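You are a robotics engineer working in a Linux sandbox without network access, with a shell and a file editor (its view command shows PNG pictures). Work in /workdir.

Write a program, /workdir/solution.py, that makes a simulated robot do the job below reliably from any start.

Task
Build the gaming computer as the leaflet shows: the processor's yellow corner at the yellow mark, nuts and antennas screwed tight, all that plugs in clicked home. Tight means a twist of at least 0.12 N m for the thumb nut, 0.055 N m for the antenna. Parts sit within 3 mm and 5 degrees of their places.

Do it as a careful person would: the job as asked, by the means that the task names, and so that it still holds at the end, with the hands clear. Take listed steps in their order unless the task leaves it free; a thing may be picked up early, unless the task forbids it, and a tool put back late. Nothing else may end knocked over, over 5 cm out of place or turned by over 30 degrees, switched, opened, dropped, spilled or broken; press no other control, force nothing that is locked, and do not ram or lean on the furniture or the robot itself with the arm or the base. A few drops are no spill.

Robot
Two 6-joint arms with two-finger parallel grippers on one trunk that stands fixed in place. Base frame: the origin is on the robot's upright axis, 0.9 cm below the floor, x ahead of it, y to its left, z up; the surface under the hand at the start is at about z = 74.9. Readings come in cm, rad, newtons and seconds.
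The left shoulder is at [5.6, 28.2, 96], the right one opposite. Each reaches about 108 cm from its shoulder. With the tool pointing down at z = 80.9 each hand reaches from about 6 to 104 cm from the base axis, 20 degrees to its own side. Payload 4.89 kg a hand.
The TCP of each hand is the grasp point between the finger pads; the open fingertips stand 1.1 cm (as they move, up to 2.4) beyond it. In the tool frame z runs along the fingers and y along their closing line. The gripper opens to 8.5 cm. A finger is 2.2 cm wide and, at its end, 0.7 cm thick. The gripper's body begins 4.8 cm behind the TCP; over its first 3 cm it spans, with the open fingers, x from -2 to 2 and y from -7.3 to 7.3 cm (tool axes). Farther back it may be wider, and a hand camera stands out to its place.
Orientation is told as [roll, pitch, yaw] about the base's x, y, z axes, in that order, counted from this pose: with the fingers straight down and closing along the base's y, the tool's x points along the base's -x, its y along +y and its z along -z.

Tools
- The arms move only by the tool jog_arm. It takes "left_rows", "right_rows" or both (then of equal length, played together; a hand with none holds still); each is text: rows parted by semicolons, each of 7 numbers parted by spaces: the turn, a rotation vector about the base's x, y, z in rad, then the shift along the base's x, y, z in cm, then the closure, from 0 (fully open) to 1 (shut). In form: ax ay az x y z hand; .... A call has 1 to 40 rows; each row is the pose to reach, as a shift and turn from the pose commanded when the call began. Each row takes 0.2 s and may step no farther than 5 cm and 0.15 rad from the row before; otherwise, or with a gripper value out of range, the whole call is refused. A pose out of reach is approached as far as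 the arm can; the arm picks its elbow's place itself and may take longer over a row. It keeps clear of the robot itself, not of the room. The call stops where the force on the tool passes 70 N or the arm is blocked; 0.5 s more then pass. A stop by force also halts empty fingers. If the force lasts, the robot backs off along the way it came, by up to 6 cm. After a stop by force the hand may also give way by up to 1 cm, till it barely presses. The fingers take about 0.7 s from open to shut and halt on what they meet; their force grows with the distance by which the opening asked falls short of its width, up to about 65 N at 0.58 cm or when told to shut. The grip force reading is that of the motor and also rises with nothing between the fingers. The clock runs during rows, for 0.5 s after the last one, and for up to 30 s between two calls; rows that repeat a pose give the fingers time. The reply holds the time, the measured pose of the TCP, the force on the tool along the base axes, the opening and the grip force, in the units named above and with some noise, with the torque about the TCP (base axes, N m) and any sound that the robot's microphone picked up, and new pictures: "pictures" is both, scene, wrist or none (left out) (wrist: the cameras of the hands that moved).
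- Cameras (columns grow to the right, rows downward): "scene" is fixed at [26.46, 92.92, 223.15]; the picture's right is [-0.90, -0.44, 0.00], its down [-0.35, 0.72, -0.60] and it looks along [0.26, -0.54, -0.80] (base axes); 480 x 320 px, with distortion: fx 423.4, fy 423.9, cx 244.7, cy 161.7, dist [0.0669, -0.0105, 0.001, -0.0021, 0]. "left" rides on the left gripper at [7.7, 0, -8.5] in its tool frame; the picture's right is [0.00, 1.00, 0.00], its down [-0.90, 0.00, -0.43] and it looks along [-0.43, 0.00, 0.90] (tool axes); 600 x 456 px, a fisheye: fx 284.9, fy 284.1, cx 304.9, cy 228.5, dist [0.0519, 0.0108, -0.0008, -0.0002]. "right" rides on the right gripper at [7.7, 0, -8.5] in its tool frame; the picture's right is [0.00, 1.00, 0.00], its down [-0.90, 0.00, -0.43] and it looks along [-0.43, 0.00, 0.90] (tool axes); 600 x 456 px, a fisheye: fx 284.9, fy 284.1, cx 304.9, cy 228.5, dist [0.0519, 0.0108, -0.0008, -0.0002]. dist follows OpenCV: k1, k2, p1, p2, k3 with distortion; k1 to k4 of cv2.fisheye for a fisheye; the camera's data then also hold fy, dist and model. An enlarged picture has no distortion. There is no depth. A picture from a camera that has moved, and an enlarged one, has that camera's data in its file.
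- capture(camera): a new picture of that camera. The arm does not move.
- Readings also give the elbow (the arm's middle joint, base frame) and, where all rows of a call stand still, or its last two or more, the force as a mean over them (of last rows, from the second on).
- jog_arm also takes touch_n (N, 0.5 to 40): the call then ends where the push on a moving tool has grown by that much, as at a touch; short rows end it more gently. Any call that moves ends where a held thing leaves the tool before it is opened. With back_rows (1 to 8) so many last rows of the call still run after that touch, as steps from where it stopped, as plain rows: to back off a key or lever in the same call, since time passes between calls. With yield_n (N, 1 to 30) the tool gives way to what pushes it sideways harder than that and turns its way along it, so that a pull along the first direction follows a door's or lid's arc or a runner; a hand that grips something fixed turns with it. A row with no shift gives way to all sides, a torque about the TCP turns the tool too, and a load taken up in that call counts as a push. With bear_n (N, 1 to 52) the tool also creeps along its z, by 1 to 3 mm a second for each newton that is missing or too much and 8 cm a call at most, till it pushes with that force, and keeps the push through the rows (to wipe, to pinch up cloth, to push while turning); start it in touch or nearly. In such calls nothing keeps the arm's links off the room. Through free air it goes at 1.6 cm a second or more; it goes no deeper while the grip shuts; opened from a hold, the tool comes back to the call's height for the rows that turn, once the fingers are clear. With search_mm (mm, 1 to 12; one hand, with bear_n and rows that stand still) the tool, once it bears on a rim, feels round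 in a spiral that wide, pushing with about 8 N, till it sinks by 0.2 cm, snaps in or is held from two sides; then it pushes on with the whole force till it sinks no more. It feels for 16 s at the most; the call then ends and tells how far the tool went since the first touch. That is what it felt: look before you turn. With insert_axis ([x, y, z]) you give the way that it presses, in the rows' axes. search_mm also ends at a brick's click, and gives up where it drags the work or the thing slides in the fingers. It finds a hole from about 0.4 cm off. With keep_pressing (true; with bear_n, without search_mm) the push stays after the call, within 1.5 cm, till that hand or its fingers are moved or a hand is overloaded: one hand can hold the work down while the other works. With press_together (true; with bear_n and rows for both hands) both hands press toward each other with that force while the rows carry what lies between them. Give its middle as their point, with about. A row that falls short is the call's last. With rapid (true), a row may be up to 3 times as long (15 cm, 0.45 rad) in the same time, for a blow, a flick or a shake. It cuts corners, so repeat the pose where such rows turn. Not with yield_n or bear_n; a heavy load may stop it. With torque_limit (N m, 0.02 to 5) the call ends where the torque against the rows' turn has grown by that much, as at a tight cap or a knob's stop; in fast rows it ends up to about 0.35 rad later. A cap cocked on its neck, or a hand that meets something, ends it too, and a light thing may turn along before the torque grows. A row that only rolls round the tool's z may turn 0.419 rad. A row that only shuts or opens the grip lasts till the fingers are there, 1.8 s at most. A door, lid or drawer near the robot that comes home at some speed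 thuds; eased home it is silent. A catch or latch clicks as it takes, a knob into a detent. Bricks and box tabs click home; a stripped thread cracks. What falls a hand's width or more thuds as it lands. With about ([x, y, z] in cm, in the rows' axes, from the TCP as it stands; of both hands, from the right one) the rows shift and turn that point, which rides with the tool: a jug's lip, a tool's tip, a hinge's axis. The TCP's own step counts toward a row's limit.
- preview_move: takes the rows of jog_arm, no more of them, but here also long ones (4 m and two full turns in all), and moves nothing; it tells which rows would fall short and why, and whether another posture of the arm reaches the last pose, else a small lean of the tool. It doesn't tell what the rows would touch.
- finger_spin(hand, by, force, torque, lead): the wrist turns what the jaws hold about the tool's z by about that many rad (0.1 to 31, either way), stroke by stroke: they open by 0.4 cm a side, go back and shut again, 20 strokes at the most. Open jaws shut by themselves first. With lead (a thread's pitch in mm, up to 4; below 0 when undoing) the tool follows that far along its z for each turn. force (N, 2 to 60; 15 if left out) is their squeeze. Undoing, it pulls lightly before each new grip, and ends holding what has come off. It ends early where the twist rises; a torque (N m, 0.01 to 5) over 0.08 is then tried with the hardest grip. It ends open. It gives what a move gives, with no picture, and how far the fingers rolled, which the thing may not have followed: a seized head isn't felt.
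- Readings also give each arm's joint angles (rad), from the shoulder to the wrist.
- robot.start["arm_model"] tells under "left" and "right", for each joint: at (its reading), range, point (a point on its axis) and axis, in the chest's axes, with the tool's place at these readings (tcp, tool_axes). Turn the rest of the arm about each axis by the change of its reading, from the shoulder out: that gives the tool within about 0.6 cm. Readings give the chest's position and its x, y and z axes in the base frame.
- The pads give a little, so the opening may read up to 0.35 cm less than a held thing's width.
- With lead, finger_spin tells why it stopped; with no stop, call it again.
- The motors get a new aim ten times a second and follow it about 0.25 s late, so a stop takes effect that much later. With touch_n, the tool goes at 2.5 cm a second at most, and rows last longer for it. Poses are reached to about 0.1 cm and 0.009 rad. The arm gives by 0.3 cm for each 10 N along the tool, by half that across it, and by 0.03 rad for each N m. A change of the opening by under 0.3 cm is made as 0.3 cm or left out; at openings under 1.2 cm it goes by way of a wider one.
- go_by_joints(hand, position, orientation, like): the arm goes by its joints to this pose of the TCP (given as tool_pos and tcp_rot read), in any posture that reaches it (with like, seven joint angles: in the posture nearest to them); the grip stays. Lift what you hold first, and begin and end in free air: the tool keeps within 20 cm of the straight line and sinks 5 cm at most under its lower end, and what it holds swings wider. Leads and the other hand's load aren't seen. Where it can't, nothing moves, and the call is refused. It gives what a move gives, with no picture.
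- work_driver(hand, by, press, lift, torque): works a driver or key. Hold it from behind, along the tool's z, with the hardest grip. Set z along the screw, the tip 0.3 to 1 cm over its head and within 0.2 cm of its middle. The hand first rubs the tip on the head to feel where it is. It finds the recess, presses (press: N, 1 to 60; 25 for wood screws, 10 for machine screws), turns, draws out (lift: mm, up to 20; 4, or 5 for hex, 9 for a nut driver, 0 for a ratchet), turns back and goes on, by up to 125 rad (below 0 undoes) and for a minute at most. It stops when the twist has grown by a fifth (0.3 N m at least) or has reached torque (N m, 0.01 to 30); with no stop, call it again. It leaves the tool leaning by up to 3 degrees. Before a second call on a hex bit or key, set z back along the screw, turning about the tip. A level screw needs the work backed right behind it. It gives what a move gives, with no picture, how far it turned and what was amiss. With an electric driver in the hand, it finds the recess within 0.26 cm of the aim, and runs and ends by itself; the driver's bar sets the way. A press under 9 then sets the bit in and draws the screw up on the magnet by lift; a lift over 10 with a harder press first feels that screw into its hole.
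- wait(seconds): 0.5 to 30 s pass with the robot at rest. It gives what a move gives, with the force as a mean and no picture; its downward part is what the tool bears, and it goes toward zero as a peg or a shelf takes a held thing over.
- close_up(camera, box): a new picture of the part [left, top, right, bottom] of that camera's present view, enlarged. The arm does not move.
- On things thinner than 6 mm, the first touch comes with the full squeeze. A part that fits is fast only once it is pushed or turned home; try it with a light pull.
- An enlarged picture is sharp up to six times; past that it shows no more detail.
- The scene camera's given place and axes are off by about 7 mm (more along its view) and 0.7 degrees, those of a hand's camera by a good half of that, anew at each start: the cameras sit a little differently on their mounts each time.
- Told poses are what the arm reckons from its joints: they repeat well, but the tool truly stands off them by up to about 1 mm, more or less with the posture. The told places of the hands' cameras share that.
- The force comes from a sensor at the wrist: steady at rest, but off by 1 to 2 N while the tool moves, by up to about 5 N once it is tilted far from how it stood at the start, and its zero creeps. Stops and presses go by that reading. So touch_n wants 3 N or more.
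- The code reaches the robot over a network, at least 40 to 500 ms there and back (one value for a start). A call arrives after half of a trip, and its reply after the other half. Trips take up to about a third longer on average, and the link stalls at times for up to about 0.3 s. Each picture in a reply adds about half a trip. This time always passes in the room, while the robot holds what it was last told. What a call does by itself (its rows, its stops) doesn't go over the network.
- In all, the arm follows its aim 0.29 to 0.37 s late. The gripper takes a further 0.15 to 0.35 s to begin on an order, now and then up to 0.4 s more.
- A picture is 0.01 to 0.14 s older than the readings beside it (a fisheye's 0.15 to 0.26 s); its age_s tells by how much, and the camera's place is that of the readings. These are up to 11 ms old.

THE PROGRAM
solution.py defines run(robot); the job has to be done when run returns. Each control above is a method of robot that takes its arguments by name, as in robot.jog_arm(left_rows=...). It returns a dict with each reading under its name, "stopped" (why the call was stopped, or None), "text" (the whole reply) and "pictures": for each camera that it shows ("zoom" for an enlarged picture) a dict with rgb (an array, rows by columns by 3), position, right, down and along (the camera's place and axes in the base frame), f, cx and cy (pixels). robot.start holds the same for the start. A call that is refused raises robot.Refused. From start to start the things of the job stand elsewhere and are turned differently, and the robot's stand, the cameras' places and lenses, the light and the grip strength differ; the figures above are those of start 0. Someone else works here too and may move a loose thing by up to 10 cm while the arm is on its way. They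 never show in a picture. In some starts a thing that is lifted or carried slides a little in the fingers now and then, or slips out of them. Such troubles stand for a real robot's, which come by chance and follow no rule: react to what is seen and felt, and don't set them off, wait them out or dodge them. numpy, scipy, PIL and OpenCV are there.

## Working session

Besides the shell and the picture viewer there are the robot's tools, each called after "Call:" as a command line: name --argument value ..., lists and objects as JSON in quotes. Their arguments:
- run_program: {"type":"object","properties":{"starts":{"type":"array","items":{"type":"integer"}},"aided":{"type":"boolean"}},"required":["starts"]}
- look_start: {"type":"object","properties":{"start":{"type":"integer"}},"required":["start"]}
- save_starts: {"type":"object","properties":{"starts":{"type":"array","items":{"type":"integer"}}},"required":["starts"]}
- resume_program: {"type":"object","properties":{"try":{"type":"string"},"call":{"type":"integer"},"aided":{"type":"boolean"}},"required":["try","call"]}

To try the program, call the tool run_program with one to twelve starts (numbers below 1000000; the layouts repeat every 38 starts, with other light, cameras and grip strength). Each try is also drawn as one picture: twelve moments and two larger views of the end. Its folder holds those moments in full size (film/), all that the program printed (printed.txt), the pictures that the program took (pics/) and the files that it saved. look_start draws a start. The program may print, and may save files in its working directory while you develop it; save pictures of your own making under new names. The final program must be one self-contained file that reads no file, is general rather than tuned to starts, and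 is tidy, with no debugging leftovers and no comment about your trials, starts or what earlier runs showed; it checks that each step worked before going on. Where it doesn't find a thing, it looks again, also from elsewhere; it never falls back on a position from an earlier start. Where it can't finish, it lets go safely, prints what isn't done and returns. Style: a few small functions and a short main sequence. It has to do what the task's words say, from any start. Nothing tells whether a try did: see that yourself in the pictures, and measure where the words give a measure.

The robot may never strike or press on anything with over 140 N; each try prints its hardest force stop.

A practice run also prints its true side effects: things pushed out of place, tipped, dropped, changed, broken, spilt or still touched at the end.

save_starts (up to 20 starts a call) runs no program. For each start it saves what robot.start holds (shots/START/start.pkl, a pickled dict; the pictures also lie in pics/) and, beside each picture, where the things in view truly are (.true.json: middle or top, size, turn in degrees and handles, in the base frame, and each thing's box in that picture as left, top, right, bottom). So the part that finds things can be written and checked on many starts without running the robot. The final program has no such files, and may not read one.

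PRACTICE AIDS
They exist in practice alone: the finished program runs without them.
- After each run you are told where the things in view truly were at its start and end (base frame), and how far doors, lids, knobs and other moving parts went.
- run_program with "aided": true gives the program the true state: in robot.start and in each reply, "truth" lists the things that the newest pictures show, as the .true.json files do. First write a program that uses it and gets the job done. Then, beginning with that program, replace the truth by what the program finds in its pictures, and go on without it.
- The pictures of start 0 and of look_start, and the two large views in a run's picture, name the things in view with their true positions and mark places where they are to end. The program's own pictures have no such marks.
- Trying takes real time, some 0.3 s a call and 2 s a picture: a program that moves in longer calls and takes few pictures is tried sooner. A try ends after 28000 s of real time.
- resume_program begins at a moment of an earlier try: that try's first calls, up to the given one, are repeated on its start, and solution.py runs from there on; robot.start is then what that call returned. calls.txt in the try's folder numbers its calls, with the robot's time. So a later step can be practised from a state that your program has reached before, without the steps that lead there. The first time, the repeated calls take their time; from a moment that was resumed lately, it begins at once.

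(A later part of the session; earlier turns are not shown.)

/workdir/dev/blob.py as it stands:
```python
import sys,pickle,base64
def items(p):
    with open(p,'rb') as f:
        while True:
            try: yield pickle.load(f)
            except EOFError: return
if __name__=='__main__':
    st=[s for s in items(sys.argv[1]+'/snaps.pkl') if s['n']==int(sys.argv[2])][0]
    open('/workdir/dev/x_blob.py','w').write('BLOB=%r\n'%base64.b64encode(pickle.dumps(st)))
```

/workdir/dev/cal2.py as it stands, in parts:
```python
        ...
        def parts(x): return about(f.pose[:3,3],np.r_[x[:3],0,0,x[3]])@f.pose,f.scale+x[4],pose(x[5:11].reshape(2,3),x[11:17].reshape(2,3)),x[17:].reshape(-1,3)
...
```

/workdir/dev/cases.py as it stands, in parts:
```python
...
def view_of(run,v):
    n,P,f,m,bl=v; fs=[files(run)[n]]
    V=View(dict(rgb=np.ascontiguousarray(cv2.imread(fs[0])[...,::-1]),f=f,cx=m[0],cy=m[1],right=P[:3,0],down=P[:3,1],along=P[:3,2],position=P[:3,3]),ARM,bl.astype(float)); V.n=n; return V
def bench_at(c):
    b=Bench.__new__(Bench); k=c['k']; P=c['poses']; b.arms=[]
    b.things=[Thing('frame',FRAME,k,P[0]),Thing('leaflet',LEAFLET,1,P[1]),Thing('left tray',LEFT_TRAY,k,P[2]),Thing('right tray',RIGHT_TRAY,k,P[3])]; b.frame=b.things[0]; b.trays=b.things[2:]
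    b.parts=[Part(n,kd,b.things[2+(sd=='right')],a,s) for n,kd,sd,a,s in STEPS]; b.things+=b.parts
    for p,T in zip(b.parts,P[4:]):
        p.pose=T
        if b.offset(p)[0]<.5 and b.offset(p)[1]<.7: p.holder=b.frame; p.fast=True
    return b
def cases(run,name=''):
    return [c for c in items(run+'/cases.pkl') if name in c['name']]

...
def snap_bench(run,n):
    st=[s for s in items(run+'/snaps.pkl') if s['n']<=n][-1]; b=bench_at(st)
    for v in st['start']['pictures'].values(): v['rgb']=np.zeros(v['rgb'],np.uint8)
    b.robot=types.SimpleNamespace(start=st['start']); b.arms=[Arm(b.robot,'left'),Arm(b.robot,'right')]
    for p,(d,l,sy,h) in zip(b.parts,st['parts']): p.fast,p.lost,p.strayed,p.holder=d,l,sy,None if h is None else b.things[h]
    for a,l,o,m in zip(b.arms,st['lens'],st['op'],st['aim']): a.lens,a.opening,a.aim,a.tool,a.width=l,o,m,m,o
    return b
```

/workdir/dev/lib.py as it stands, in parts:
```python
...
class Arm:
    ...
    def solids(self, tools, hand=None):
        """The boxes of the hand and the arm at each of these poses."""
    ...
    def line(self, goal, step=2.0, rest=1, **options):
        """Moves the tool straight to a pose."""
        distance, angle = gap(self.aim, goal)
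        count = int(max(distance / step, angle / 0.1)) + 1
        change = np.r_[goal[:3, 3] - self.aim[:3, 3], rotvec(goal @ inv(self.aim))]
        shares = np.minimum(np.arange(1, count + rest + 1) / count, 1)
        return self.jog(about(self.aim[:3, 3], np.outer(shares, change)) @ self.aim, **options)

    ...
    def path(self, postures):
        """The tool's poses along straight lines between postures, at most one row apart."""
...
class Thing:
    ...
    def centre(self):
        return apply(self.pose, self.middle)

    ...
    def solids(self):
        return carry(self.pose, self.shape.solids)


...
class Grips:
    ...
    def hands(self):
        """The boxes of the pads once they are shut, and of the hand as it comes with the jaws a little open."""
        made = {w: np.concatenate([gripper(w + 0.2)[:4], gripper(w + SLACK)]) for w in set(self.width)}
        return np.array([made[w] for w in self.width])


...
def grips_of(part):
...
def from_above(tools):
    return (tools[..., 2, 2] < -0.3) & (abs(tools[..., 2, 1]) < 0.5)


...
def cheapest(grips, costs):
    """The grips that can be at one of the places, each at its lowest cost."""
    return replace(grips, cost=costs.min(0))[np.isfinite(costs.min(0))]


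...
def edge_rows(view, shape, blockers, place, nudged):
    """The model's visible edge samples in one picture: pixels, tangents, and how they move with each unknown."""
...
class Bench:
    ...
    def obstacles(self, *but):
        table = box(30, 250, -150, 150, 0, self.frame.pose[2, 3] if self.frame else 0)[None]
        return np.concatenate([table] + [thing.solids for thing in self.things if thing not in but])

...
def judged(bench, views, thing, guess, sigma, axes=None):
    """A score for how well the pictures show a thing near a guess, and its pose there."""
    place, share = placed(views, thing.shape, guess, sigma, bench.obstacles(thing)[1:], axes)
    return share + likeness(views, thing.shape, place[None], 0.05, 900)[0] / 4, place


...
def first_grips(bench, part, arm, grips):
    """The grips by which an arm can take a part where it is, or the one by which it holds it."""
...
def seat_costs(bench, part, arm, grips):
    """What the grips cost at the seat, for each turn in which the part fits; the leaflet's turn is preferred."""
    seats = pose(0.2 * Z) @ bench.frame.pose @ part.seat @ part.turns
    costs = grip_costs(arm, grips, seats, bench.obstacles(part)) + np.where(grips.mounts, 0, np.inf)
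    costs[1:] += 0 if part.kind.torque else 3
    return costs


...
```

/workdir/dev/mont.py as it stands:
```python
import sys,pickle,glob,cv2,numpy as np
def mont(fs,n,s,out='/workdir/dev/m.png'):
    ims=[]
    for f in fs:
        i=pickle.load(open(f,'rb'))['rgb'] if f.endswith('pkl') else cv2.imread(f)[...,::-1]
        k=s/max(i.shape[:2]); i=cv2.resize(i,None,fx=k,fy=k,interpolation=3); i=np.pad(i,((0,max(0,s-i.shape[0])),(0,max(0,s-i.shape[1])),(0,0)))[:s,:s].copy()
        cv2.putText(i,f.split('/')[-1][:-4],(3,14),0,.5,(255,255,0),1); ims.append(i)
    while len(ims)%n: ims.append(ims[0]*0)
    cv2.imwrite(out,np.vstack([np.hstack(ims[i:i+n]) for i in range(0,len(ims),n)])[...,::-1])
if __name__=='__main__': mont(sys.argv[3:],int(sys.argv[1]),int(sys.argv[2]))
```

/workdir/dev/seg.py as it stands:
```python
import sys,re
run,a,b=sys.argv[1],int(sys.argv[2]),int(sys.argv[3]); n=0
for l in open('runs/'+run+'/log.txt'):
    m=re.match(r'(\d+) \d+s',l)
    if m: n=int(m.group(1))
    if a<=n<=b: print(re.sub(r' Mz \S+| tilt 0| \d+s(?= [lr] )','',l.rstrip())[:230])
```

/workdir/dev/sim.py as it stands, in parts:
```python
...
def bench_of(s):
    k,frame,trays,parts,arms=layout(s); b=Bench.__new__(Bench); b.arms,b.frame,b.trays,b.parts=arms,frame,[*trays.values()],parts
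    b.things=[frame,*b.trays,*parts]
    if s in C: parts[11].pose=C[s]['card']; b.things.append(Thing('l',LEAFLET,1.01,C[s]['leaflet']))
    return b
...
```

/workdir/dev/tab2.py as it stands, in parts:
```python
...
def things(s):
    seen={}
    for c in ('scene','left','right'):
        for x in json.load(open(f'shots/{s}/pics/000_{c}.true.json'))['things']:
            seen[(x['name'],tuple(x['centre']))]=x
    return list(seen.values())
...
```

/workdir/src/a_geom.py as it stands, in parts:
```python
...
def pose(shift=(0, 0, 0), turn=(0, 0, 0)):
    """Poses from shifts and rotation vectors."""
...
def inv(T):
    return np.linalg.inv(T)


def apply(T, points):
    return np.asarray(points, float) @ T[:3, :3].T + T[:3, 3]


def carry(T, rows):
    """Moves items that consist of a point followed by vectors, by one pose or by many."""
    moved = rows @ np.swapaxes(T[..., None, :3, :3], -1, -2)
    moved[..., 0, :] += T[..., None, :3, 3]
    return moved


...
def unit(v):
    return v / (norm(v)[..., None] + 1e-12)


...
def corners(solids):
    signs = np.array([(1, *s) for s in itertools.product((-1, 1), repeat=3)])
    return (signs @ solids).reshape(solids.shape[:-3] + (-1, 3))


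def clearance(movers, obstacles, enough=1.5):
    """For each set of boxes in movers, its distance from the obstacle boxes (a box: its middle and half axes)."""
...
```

View /workdir/dev/m.png

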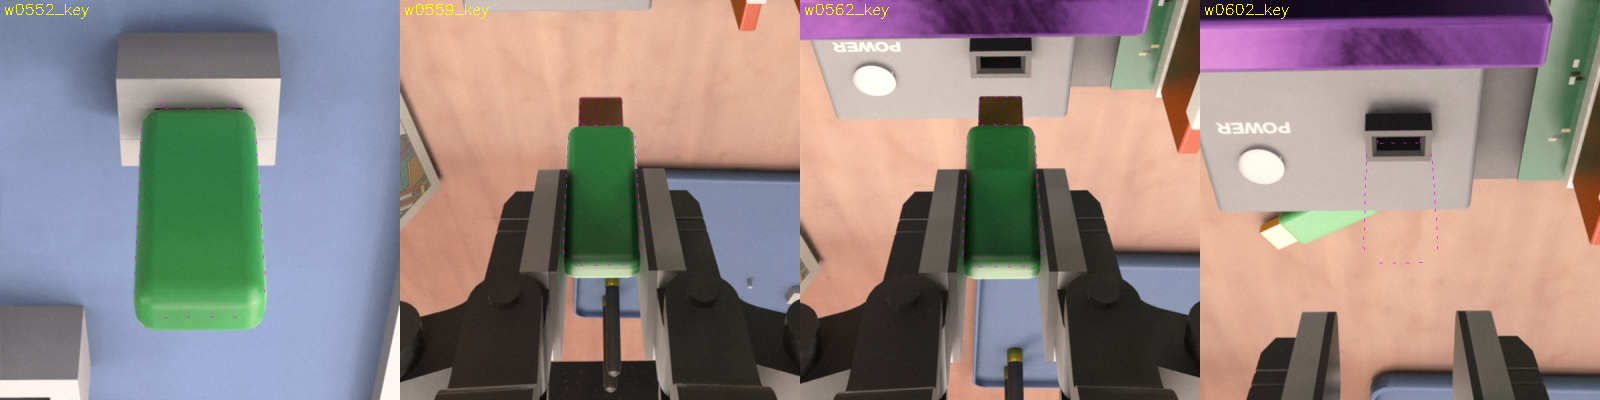

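```bash
cd /workdir && for r in runs/021_* runs/020_*; do python dev/brief.py $r | grep "^key" | cut -c1-90 | sed "s/^/${r:5} $(grep -A3 '= flash key' $r/log.txt | grep -o 'w [0-9.]*$' | head -1) /"; done; cat > /tmp/t.py <<'EOF'
import sys,re; sys.path.insert(0,'/workdir/dev')
from cases import *
np.set_printoptions(precision=2)
run='/workdir/runs/021_start11'
C=cases(run,'key')
ims=[]
for c in C[:3]:
    b=bench_at(c); p=b.parts[15]; v=view_of(run,c['views'][0]); s,P=judged(b,[v],p,p.pose,c['sigma'],c['axes'])
    print(c['n'],unit(p.centre-v.pose[:3,3]),P[:3,3])
    im=cv2.resize(v.rgb[...,::-1],None,fx=3,fy=3,interpolation=cv2.INTER_CUBIC)
    for sh,T in ((p.shape,P),(b.things[3].shape,b.things[3].pose)):
        L=inv(v.pose)@T; px,tn,*_=edge_rows(v,sh,v.blockers[:1],L,[L])
        if sh is p.shape: m=(px.mean(0)*3).astype(int)
        for q,t in zip(px*3+1,tn): cv2.line(im,tuple((q-5*t).astype(int).tolist()),tuple((q+5*t).astype(int).tolist()),(255,0,255),1)
    im=cv2.copyMakeBorder(im,500,500,500,500,0); ims.append(im[m[1]+50:m[1]+950,m[0]+250:m[0]+750])
cv2.imwrite('/workdir/dev/m.png',np.hstack(ims))
EOF
python /tmp/t.py
```

```text
021_start1 w 1.76 key 570: R-mount-.97 p8 h.57 p22 SNAP h-.01 p1 h-0.
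021_start11 w 1.72 key 548: R-mount-.92 p8 h.65 p8 h.66 p22 h.67 p22 h.65 p1 h.63 **570 flash key it does not
021_start12 w .91 key 593: L-mount-.87 p8 h.58 p22 SNAP h-.01 p1 h-.01
021_start15 w 1.70 key 623: R-mount-.99 A(.81 .02) p8 h.59 p22 h.4 p37 SNAP h.01 p1 h.02
021_start16 w 1.86 key 645: R-mount-.99 p8 h.45 p22 SNAP h-.03 p1 h-.03
021_start19 w .81 key 646: L-mount-.92 p8 h.37 p22 SNAP h.01 p1 h.01
021_start3 w .85 key 685: R-mount-.92 p8 h.36 p22 SNAP h.02 p1 h.02
021_start7 w 1.80 key 646: L-mount-1. p8 h.61 p22 h.38 p37 SNAP h.07 p1 h.07
021_start8 w 1.72 key 618: R-mount-1. A(.85 .22) p8 h.7 p8 h.63 p22 h.46 p37 SNAP h.11 p1 h.12
020_start0 w 1.79 key 306: R-mount-1. p8 SNAP h.19 p1 h.18 o[.02 .13 .02] 869s
020_start17 w 1.69 key 280: R-mount-1. p8 h.7 p8 h.66 p25 h.45 p38 SNAP h.07 p1 h.07 o[.07 -.1 .02] 1133s
020_start18 w 1.85 key 207: R-mount-1. p8 h.79 p8 h.71 p25 h.51 p38 SNAP h.01 p1 h.01 o[.02 -.12 0.] 540s
020_start21 w 1.66 key 221: R-mount-.97 p8 SNAP h.1 p1 h.1 o[.04 .03 .01] 583s
020_start22 w 1.73 key 350: R-mount-.99 p8 h.36 p25 SNAP h-.05 p1 h-.05 o[.02 -.06 .06] 1136s
020_start25 w 1.88 key 265: R-mount-1. p8 h.73 p8 h.49 p25 SNAP h.09 p1 h.09 o[.01 .03 0.] 988s
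020_start5 w 1.79 key 335: R-mount-1. p8 h.39 p25 SNAP h.03 p1 h.03 o[.04 .01 0.] 1022s
020_start7 w 1.80 key 287: L-mount-1. p8 h.62 p25 SNAP h.05 p1 h.06 o[.02 0. .01] 891s
020_start9 w .85 key 352: R-mount-.87 p8 h.61 p25 h.36 p38 SNAP h-.01 p1 h-.01 o[.02 .11 0.] 1002s
550 [ 0.55  0.01 -0.84] [ 69.73 -29.53  73.91]
552 [ 0.68  0.02 -0.73] [ 69.73 -29.55  73.91]
559 [-0.03  0.81 -0.59] [87.15  3.12 85.48]
```

View /workdir/dev/m.png

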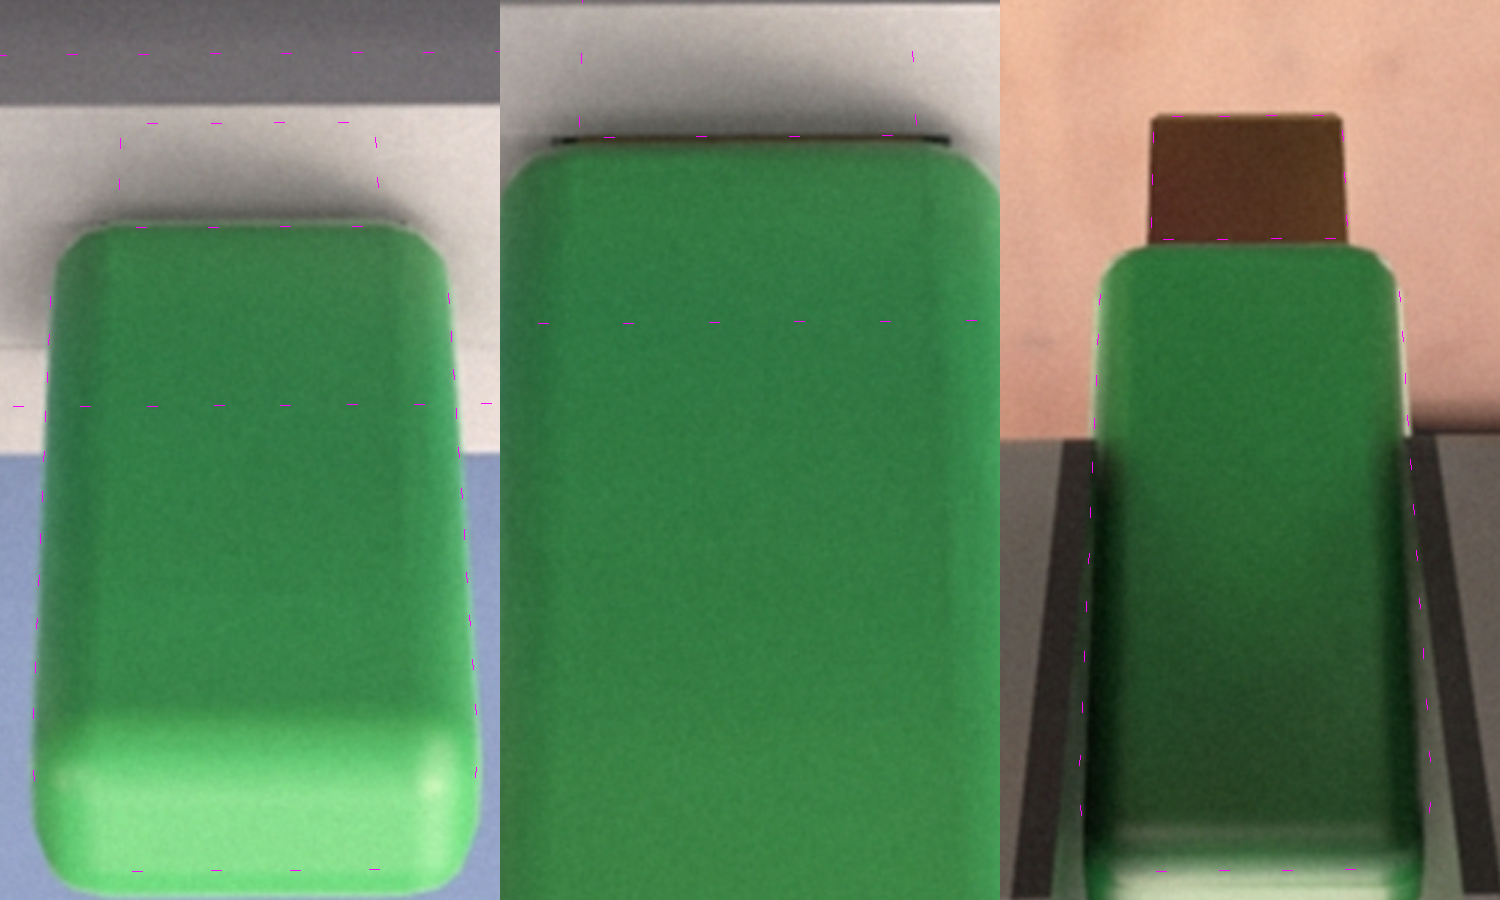

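```bash
cd /workdir && cat > /tmp/t.py <<'EOF'
import sys,re; sys.path.insert(0,'/workdir/dev')
from cases import *
np.set_printoptions(precision=2)
b=snap_bench('/workdir/runs/021_start11',631); p=b.parts[15]; print(p.pose,p.lost,b.frame.pose[2,3], corners(p.solids)[:,2].min())
g=grips_of(p); m=g[g.mounts]
for a in b.arms:
    f=first_grips(b,p,a,g); e=cheapest(m,seat_costs(b,p,a,m)); print(a.side,len(f),f.mounts.sum(),len(e))
T=p.pose@g.tool; ok=from_above(T); print(ok.sum())
S=b.arms[0].solids(T[ok],g[ok].hands())
for i,t in enumerate([None]+b.things):
    O=b.obstacles(p)[:1] if t is None else t.solids
    if t is not p:
        c=clearance(S,O,.6); 
        if c.min()<.1: print(t and t.name,(c>.08).sum(),c.max())
EOF
python /tmp/t.py; R=runs/021_start7; python dev/seg.py 021_start7 438 451 | cut -c1-130 | grep -v miss;  python dev/seg.py 021_start7 510 518 | cut -c1-130 | grep -v miss; python dev/seg.py 021_start15 453 461 | cut -c1-170 | grep -v miss; python dev/mont.py 4 400 $(ls runs/021_start11/s063*_key.jpg | head -2) $(ls $R/s04[3]*_card.jpg | tail -2)  $(ls $R/w04[4]*_card.jpg | tail -1) $(ls $R/s04[56]*_card.jpg | tail -1) $(ls runs/021_start15/w045*_card.jpg | tail -1) $(ls runs/021_start10/s054*_card.jpg | head -1)
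```

```text
[[-0.55 -0.   -0.84 92.06]
 [ 0.84  0.01 -0.55 10.97]
 [ 0.01 -1.   -0.   73.94]
 [ 0.    0.    0.    1.  ]] True 73.58023602029193 73.49866259973064
left 0 0 62
right 0 0 36
94
None 29 0.24123658394020708
frame 28 0.6
leaflet 47 0.6
processor 90 0.6
cooler 84 0.6
first thumb nut 82 0.6
second thumb nut 80 0.6
first fan 82 0.6
second fan 86 0.6
first memory stick 72 0.6
second memory stick 72 0.6
graphics card 92 0.6
438 r 27 [98.51 -11.12 86.72] F [-1. -.3 1.8] w 8.53 .1
sharpen .37/.92 .37/.92 .26/.71 .27/.72 .17/.36 .19/.38 .23/.48 .20/.44 [101.68 -12.05 74.32] up [-.01 1. -.02] TRUE [.02 -.05 -.0
offset [36.5 -.02 2.69] False
snap 439
plan right swivel 3.4
440 r 17 [101.7 -12.57 86.58] F [-1.9 2.5 1.] w 8.53 .1
watch graphics card .45/1.02 .44/1.00 [.03 .06 0.] [-0. 0. -0.] TRUE [-.01 -.11 -.02] tilt 90
442 r 4 [101.72 -12.47 79.19] F [-1.9 2.1 1.4] w 8.53 .1
443 r 9 touch_n=4 [101.71 -12.47 76.24] F [-1.9 2. 1.3] w 8.53 .1
444 r 2 [101.71 -12.47 76.24] F [-2.1 2.1 1.5] w 8.12 .1
445 r 2 [101.74 -12.52 76.25] F [-1.1 2.4 2.7] w 7.68 .6 row 2 (right hand): the held thing left the tool
446 r 2 [101.73 -12.5 76.36] F [-3.3 2.6 3.8] w 7.51 17.4
447 r 2 [101.72 -12.5 76.37] F [-3. 2.5 3.9] w 7.51 28.9
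448 r 2 touch_n=4 [101.75 -12.5 76.38] F [-3.2 2.3 5.4] w 7.51 28.7
449 r 2 [101.76 -12.5 76.38] F [-3.5 2.5 5.2] w 7.48 46.3
450 r 2 [101.76 -12.49 76.47] F [-2.1 2.5 1.4] w 7.51 .1
451 r 7 [101.71 -12.48 79.18] F [-1.7 2.1 .2] w 7.51 .1
TROUBLE 451 graphics card the jaws did not get it
snap 451
510 r 2 [102.21 -14.51 75.25] F [-2.4 1.5 1.8] w 7.89 17.5
511 r 2 [102.22 -14.51 75.26] F [-1.1 1.6 1.7] w 7.89 28.1
512 r 2 [102.21 -14.52 75.26] F [-1.5 1.5 1.5] w 7.89 47.1
513 r 2 touch_n=4 [102.22 -14.52 75.26] F [-1.3 1.4 1.3] w 7.89 46.5
514 r 2 [102.22 -14.52 75.26] F [-1.1 1.6 1.6] w 7.89 46.5
515 r 2 [102.21 -14.52 75.26] F [-.9 1.4 1.4] w 7.89 20.5
516 r 7 [102.22 -14.5 78.23] F [-1.5 1.3 -1.] w 7.89 20.5
TROUBLE 516 graphics card the jaws did not get it
snap 516
517 r 29 [89.3 -7.56 97.72] F [-.8 -.5 -.2] w 7.89 21.1
518 r 2 [89.26 -7.52 97.72] F [-.6 -.7 1.7] w 8.53 .1 {'heard': 'thud'}
453 r 9 touch_n=4 [102.23 -25.17 76.22] F [-1.3 -1.5 -2.] w 8.53 .0
454 r 2 [102.23 -25.17 76.23] F [-1.1 -1.6 -1.9] w 8.02 .0
455 r 2 [102.23 -25.17 76.23] F [-1.4 -1.8 -1.9] w 7.51 .0
456 r 2 [102.22 -25.28 76.61] F [-1. -1.7 -2.2] w 6.94 .0 row 2 (right hand): the held thing left the tool
457 r 2 [102.27 -25.28 76.63] F [-.4 -2.3 -.8] w 6.63 15.2
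458 r 2 touch_n=4 [102.25 -25.31 76.62] F [-1.1 -1.6 -1.3] w 6.6 15.3 row 2 (right hand): touch
459 r 7 [102.3 -25.29 79.68] F [-1.6 -1.4 -4.1] w 6.56 15.7
TROUBLE 459 graphics card the fingers met something on the way to it
snap 459
460 r 19 [91.69 -15.46 98.15] F [-.2 1.9 .5] w 6.49 .7 row 19 (right hand): the held thing left the tool {'heard': 'thud'}
461 r 2 [92.18 -15.72 99.66] F [-.4 2. -.4] w 6.49 .1
TROUBLE 461 graphics card the right arm was stopped on its way: stopped in row 19 (right hand): the held thing left the tool; the commanded pose is now the measured one
snap 461
```

View /workdir/dev/m.png

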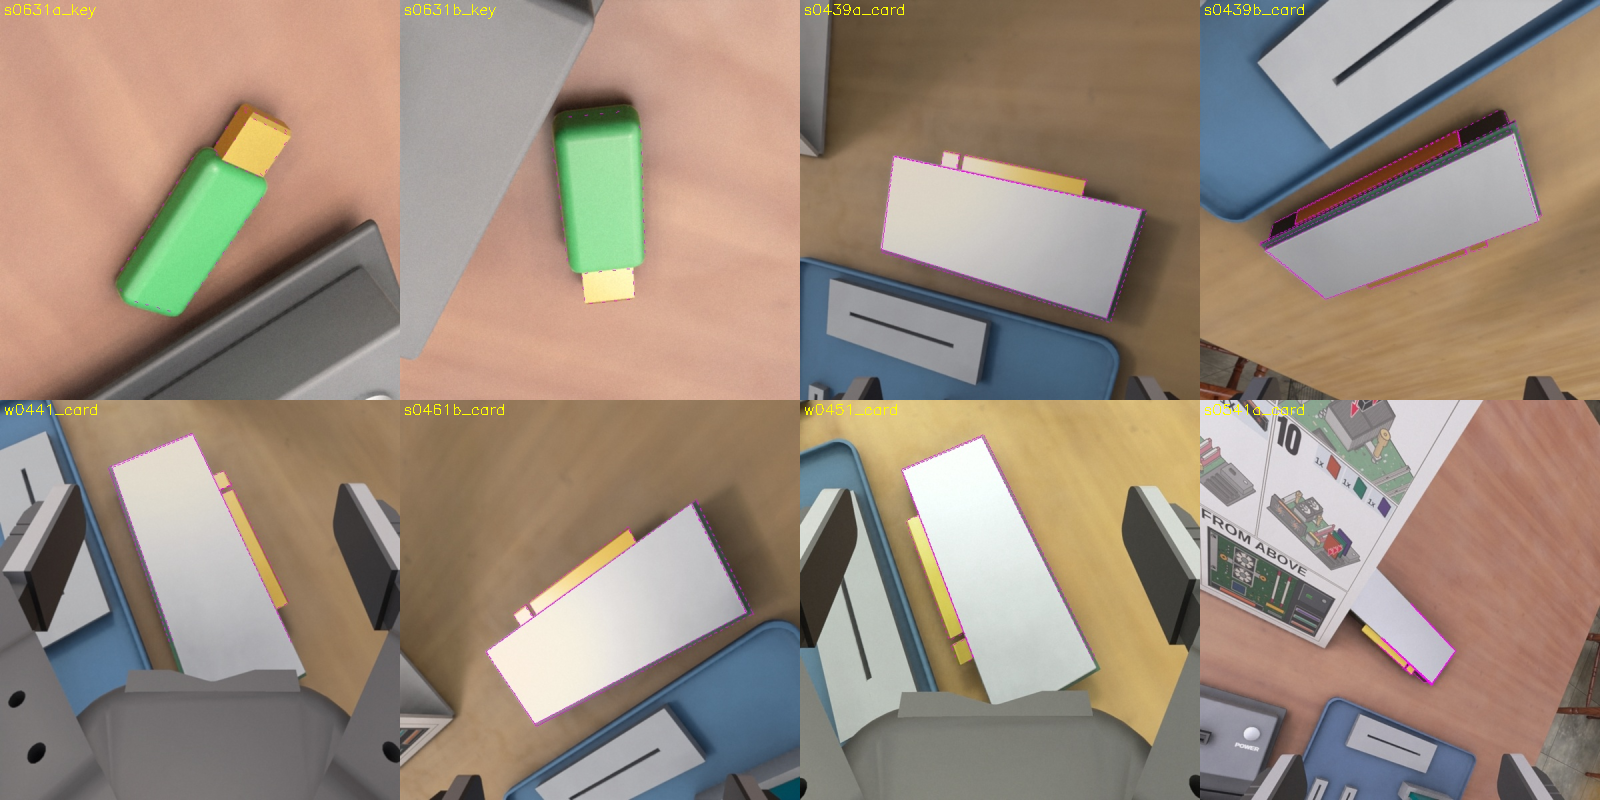

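```bash
cd /workdir; cat dev/x_drag.py | head -30; cat dev/sim.py; cat dev/pushes.py; cat dev/top.py
```

```text
np.set_printoptions(precision=2,suppress=True)
def card(r):
    t=r['truth']; t=t['things'] if isinstance(t,dict) else t
    return [x for x in t if x['name']=='graphics card'][0]
def run(robot):
    b=Bench(robot); a=b.arms[1]; c=card(robot.start); P=np.array(c['centre']); top=c['foot_top_z'][1]
    yaw=np.radians(c['yaw']%180-90); print(P,c['yaw'])
    a.opening=5
    T=pose([P[0]-1.2,P[1]+1.5,top+1.5],yaw*Z)@pose(turn=-.6*Y)@DOWN@pose([1.1,0,-fingertip(5)])
    up=a.posture(T); up[2]+=18; up[1]-=2
    a.jog(a.path([a.posture(a.aim),up,a.posture(pose(2*Z)@T)])); print(a.spare(T))
    r=a.shift(-4*Z,step=.3,touch_n=4); print(r['stopped'],a.tool[2,3]-T[2,3],a.force)
    def show():
        c=card(a.jog([a.aim],pictures='wrist')); print('  card',np.array(c['centre'])-P,c['yaw'],'tool',a.tool[:3,3]-T[:3,3])
    try:
        r=a.line(pose([.3,-4,0])@a.aim,step=.5,bear_n=8,insert_axis=[0,0,-1]); print('bear',r['stopped'],a.force,[k for k in r if 'left' not in k and 'right' not in k])
    except robot.Refused as e: print(e)
    show()
    r=a.shift(.6*Z); r=a.shift(-2*Z,step=.2,touch_n=4); a.shift(-.25*Z); print(a.force)
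    r=a.line(about(a.aim[:3,3],np.array([1,-5,0,0,0,-.35]))@a.aim,step=.5); print('pos',r['stopped'],a.force); show()
    a.shift(3*Z-X)
# planner dry run on true layouts
from layout import *
import time
C=pickle.load(open('dev/cards.pk','rb'))
def bench_of(s):
    k,frame,trays,parts,arms=layout(s); b=Bench.__new__(Bench); b.arms,b.frame,b.trays,b.parts=arms,frame,[*trays.values()],parts
    b.things=[frame,*b.trays,*parts]
    if s in C: parts[11].pose=C[s]['card']; b.things.append(Thing('l',LEAFLET,1.01,C[s]['leaflet']))
    return b
def dry(b,p):
    out=''
    for _ in range(12):
        try: m=next_move(b,p)
        except Trouble: return out+'**FAIL'
        a=m.arm; out+=a.side[0].upper()
        for x in b.arms: x.grip=None
        if m.skill is mount: return out+'%d%s'%(round(np.degrees(np.arccos(min(1,-m.grip.tool[2,2])))),'r'*bool(not p.kind.torque and m.goal[0][0,0]<.9))
        if m.skill is set_down: p.pose,p.holder=m.goal[0],None; out+='d%.0f'%m.cost
        if m.skill is push: out+='p%.0f/%.0f'%(np.degrees(rotvec(m.goal[1]@inv(p.pose))[2]),norm(m.goal[0][-1,:3,3]-m.goal[0][1,:3,3])); p.pose,p.holder=m.goal[1],None
        if m.skill is swivel: out+='s%.0f'%np.degrees(rotvec(m.goal[1]@inv(p.pose))[2]); p.holder=a; a.grip,p.pose=m.goal
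        if m.skill is hand_over: p.holder=b.other(a); p.holder.grip,p.pose=m.goal; out+='h%.0f'%m.cost
    return out+'**LOOP'
if __name__=='__main__':
  only=os.environ.get('ONLY')
  for s in map(int,sys.argv[1:]):
    b=bench_of(s); out=[]
    for i,p in enumerate(b.parts):
        if not only or i==int(only):
            t0=time.time(); o=dry(b,p); p.pose=b.frame.pose@p.seat
            if p.kind.torque:
                try: a,g,sw=widest_sweep(b,p); o+='/%s%d:%d'%(a.side[0],round(np.degrees(np.arccos(min(1,-g.tool[2,2])))),round(np.degrees(sw)))
                except Trouble: o+='**NOTURN'
            if time.time()-t0>8: o+='(%.0fs)'%(time.time()-t0)
            out.append(p.name.split()[-1][:2]+':'+o)
        p.pose,p.holder=b.frame.pose@p.seat,b.frame
    print(s,*out,flush=True)
from cases import *
import re
np.set_printoptions(precision=1)
for run in sys.argv[1:]:
    L=open(run+'/log.txt').read().split('\n'); S=list(items(run+'/snaps.pkl')); sn=0
    for i,l in enumerate(L):
        if l.startswith('====='): name=l
        if l.startswith('snap'): sn=int(l.split()[1])
        if re.match(r'plan \w+ push',l) and 'graphics' in name:
            k=[j for j,s in enumerate(S) if s['n']==sn][-1]
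            if k+2>=len(S): continue
            A,B,C=[S[k+j]['poses'][4+11] for j in range(3)]; b=snap_bench(run,sn); p=b.parts[11]; a=b.arms[1]
            J=[x for x in L[i:i+14] if 'touch_n' in x]; P=[np.array(re.search(r'\[(.*?)\]',x).group(1).split(),float) for x in J]
            T=camera_pose(json.load(open(files(run)[min(n for n in files(run) if n>sn)][:-3]+'json')))@inv(a.mount); c=apply(A,p.middle)
            tip=P[0]+T[:3,2]*fingertip(0); loc=lambda v:(A[:3,:3].T@v)[[0,2]]
            print(run[5:],'from',loc(tip-c),'by',loc(P[-1]-P[0]),'z',loc(T[:3,2]),'y',loc(T[:3,1]),*['%s %s %.0f'%(w,loc(apply(M,p.middle)-c),np.degrees(rotvec(M@inv(A))[2])) for w,M in(('| pred',B),('| real',C))])
from sim import *
def top(b,f,extra=()):
    im=np.full((520,700,3),255,np.uint8)
    px=lambda p:np.c_[350-5*p[:,1],520-5*(p[:,0]-40)].astype(np.int32)
    for t in b.things:
        for s in t.solids: cv2.polylines(im,[cv2.convexHull(px(corners(s[None])))],True,(0,0,255) if 'graph' in t.name else (90,90,90))
    for s in extra: cv2.polylines(im,[cv2.convexHull(px(corners(s[None])))],True,(255,0,0))
    for a in b.arms: cv2.circle(im,tuple(px(a.base[None])[0].tolist()),5*106,(0,180,0))
    cv2.imwrite(f,im)
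if __name__=='__main__':
    from mont import mont
    for s in sys.argv[1:]: b=bench_of(int(s)); top(b,'/tmp/top%s.png'%s); print(s,b.parts[11].centre,b.parts[11].pose[:3,:3].round(2).tolist())
    mont(['/tmp/top%s.png'%s for s in sys.argv[1:]],len(sys.argv)-1,600)
```

```bash
cd /workdir && python dev/pushes.py runs/021_start10; cat > /tmp/t.py <<'EOF'
import sys; sys.path.insert(0,'/workdir/dev')
from top import *
np.set_printoptions(precision=1,suppress=True)
for s in sorted(C):
    b=bench_of(s); p=b.parts[11]; t=b.trays[1]; L=inv(t.pose)@p.pose; c=apply(L,p.middle); pts=corners(carry(L,p.shape.solids[2:]))
    print(s,p.centre[:2],'in tray',c,'yaw %.0f'%((np.degrees(np.arctan2(L[1,0],L[0,0]))+90)%180-90),'gap %.1f'%(pts[:,1].min()-13.6*p.scale),'up',p.pose[2,:3],'tray yaw %.0f'%np.degrees(np.arctan2(t.pose[1,0],t.pose[0,0])))
EOF
python /tmp/t.py; cd /workdir; python dev/top.py 4 10 6 >/dev/null
```

```text
021_start10 from [-10.2  -1.3] by [ 5.4 -2.5] z [-0.3  0.4] y [0.8 0.6] | pred [ 3.4 -0.7] -12 | real [ 3.9 -0.6] -12
021_start10 from [ 3.5 -5.2] by [0.5 2.6] z [0.  0.5] y [ 1.  -0.1] | pred [0.3 1. ] -4 | real [0.1 0.8] -3
021_start10 from [-10.   -1.4] by [ 3.9 -1.7] z [-0.1  0.5] y [1.  0.1] | pred [ 2.1 -0.5] -8 | real [2.2 0.2] -5
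021_start10 from [-10.   -1.3] by [ 2.4 -0.8] z [-0.   0.5] y [1. 0.] | pred [ 1.  -0.3] -4 | real [0.9 0.1] -3
0 [ 95.2 -20.1] in tray [-8.  14.8  3.5] yaw -16 gap -2.1 up [ 0.  -0.1  1. ] tray yaw -88
1 [101.8 -25.6] in tray [-2.  12.7  2.4] yaw -1 gap -3.9 up [-0.   1.   0.1] tray yaw -82
4 [107.8 -30.7] in tray [ 4.1 17.8  1.2] yaw -10 gap 0.9 up [-0.  1. -0.] tray yaw -90
6 [106.8  -7.7] in tray [-6.1 14.7  1.9] yaw -3 gap -1.5 up [0.  1.  0.2] tray yaw -74
7 [101.6 -12. ] in tray [ 4.1 18.5  1.2] yaw -3 gap 1.2 up [0. 1. 0.] tray yaw -80
10 [105.8 -23.2] in tray [ 1.4 20.7  1.2] yaw -4 gap 3.0 up [ 0.  1. -0.] tray yaw -78
12 [106.5 -19.9] in tray [-0.4 18.7  2. ] yaw -84 gap -3.5 up [-0.1  1.  -0. ] tray yaw -80
13 [100.4 -45.3] in tray [ 1.7 21.7  1.1] yaw -9 gap 3.7 up [0. 1. 0.] tray yaw -89
14 [101.5  -0.4] in tray [-5.  16.3  1. ] yaw 4 gap 0.3 up [ 0.  1. -0.] tray yaw -77
17 [108.5 -28. ] in tray [ 5.1 18.   1.1] yaw -23 gap 0.2 up [-0.  1.  0.] tray yaw -73
19 [104.7 -20. ] in tray [ 2.8 17.7  1.2] yaw -11 gap 1.1 up [-0.  1.  0.] tray yaw -82
22 [104.7 -11.7] in tray [-2.1 19.2  1.3] yaw 15 gap 1.1 up [ 0.  1. -0.] tray yaw -64
23 [103.2 -18.1] in tray [-6.9 17.2  1. ] yaw 12 gap -0.0 up [-0.  1.  0.] tray yaw -79
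24 [ 88.4 -49.4] in tray [ 7.1 16.2  1.8] yaw 0 gap -1.0 up [0.  1.  0.3] tray yaw -102
```

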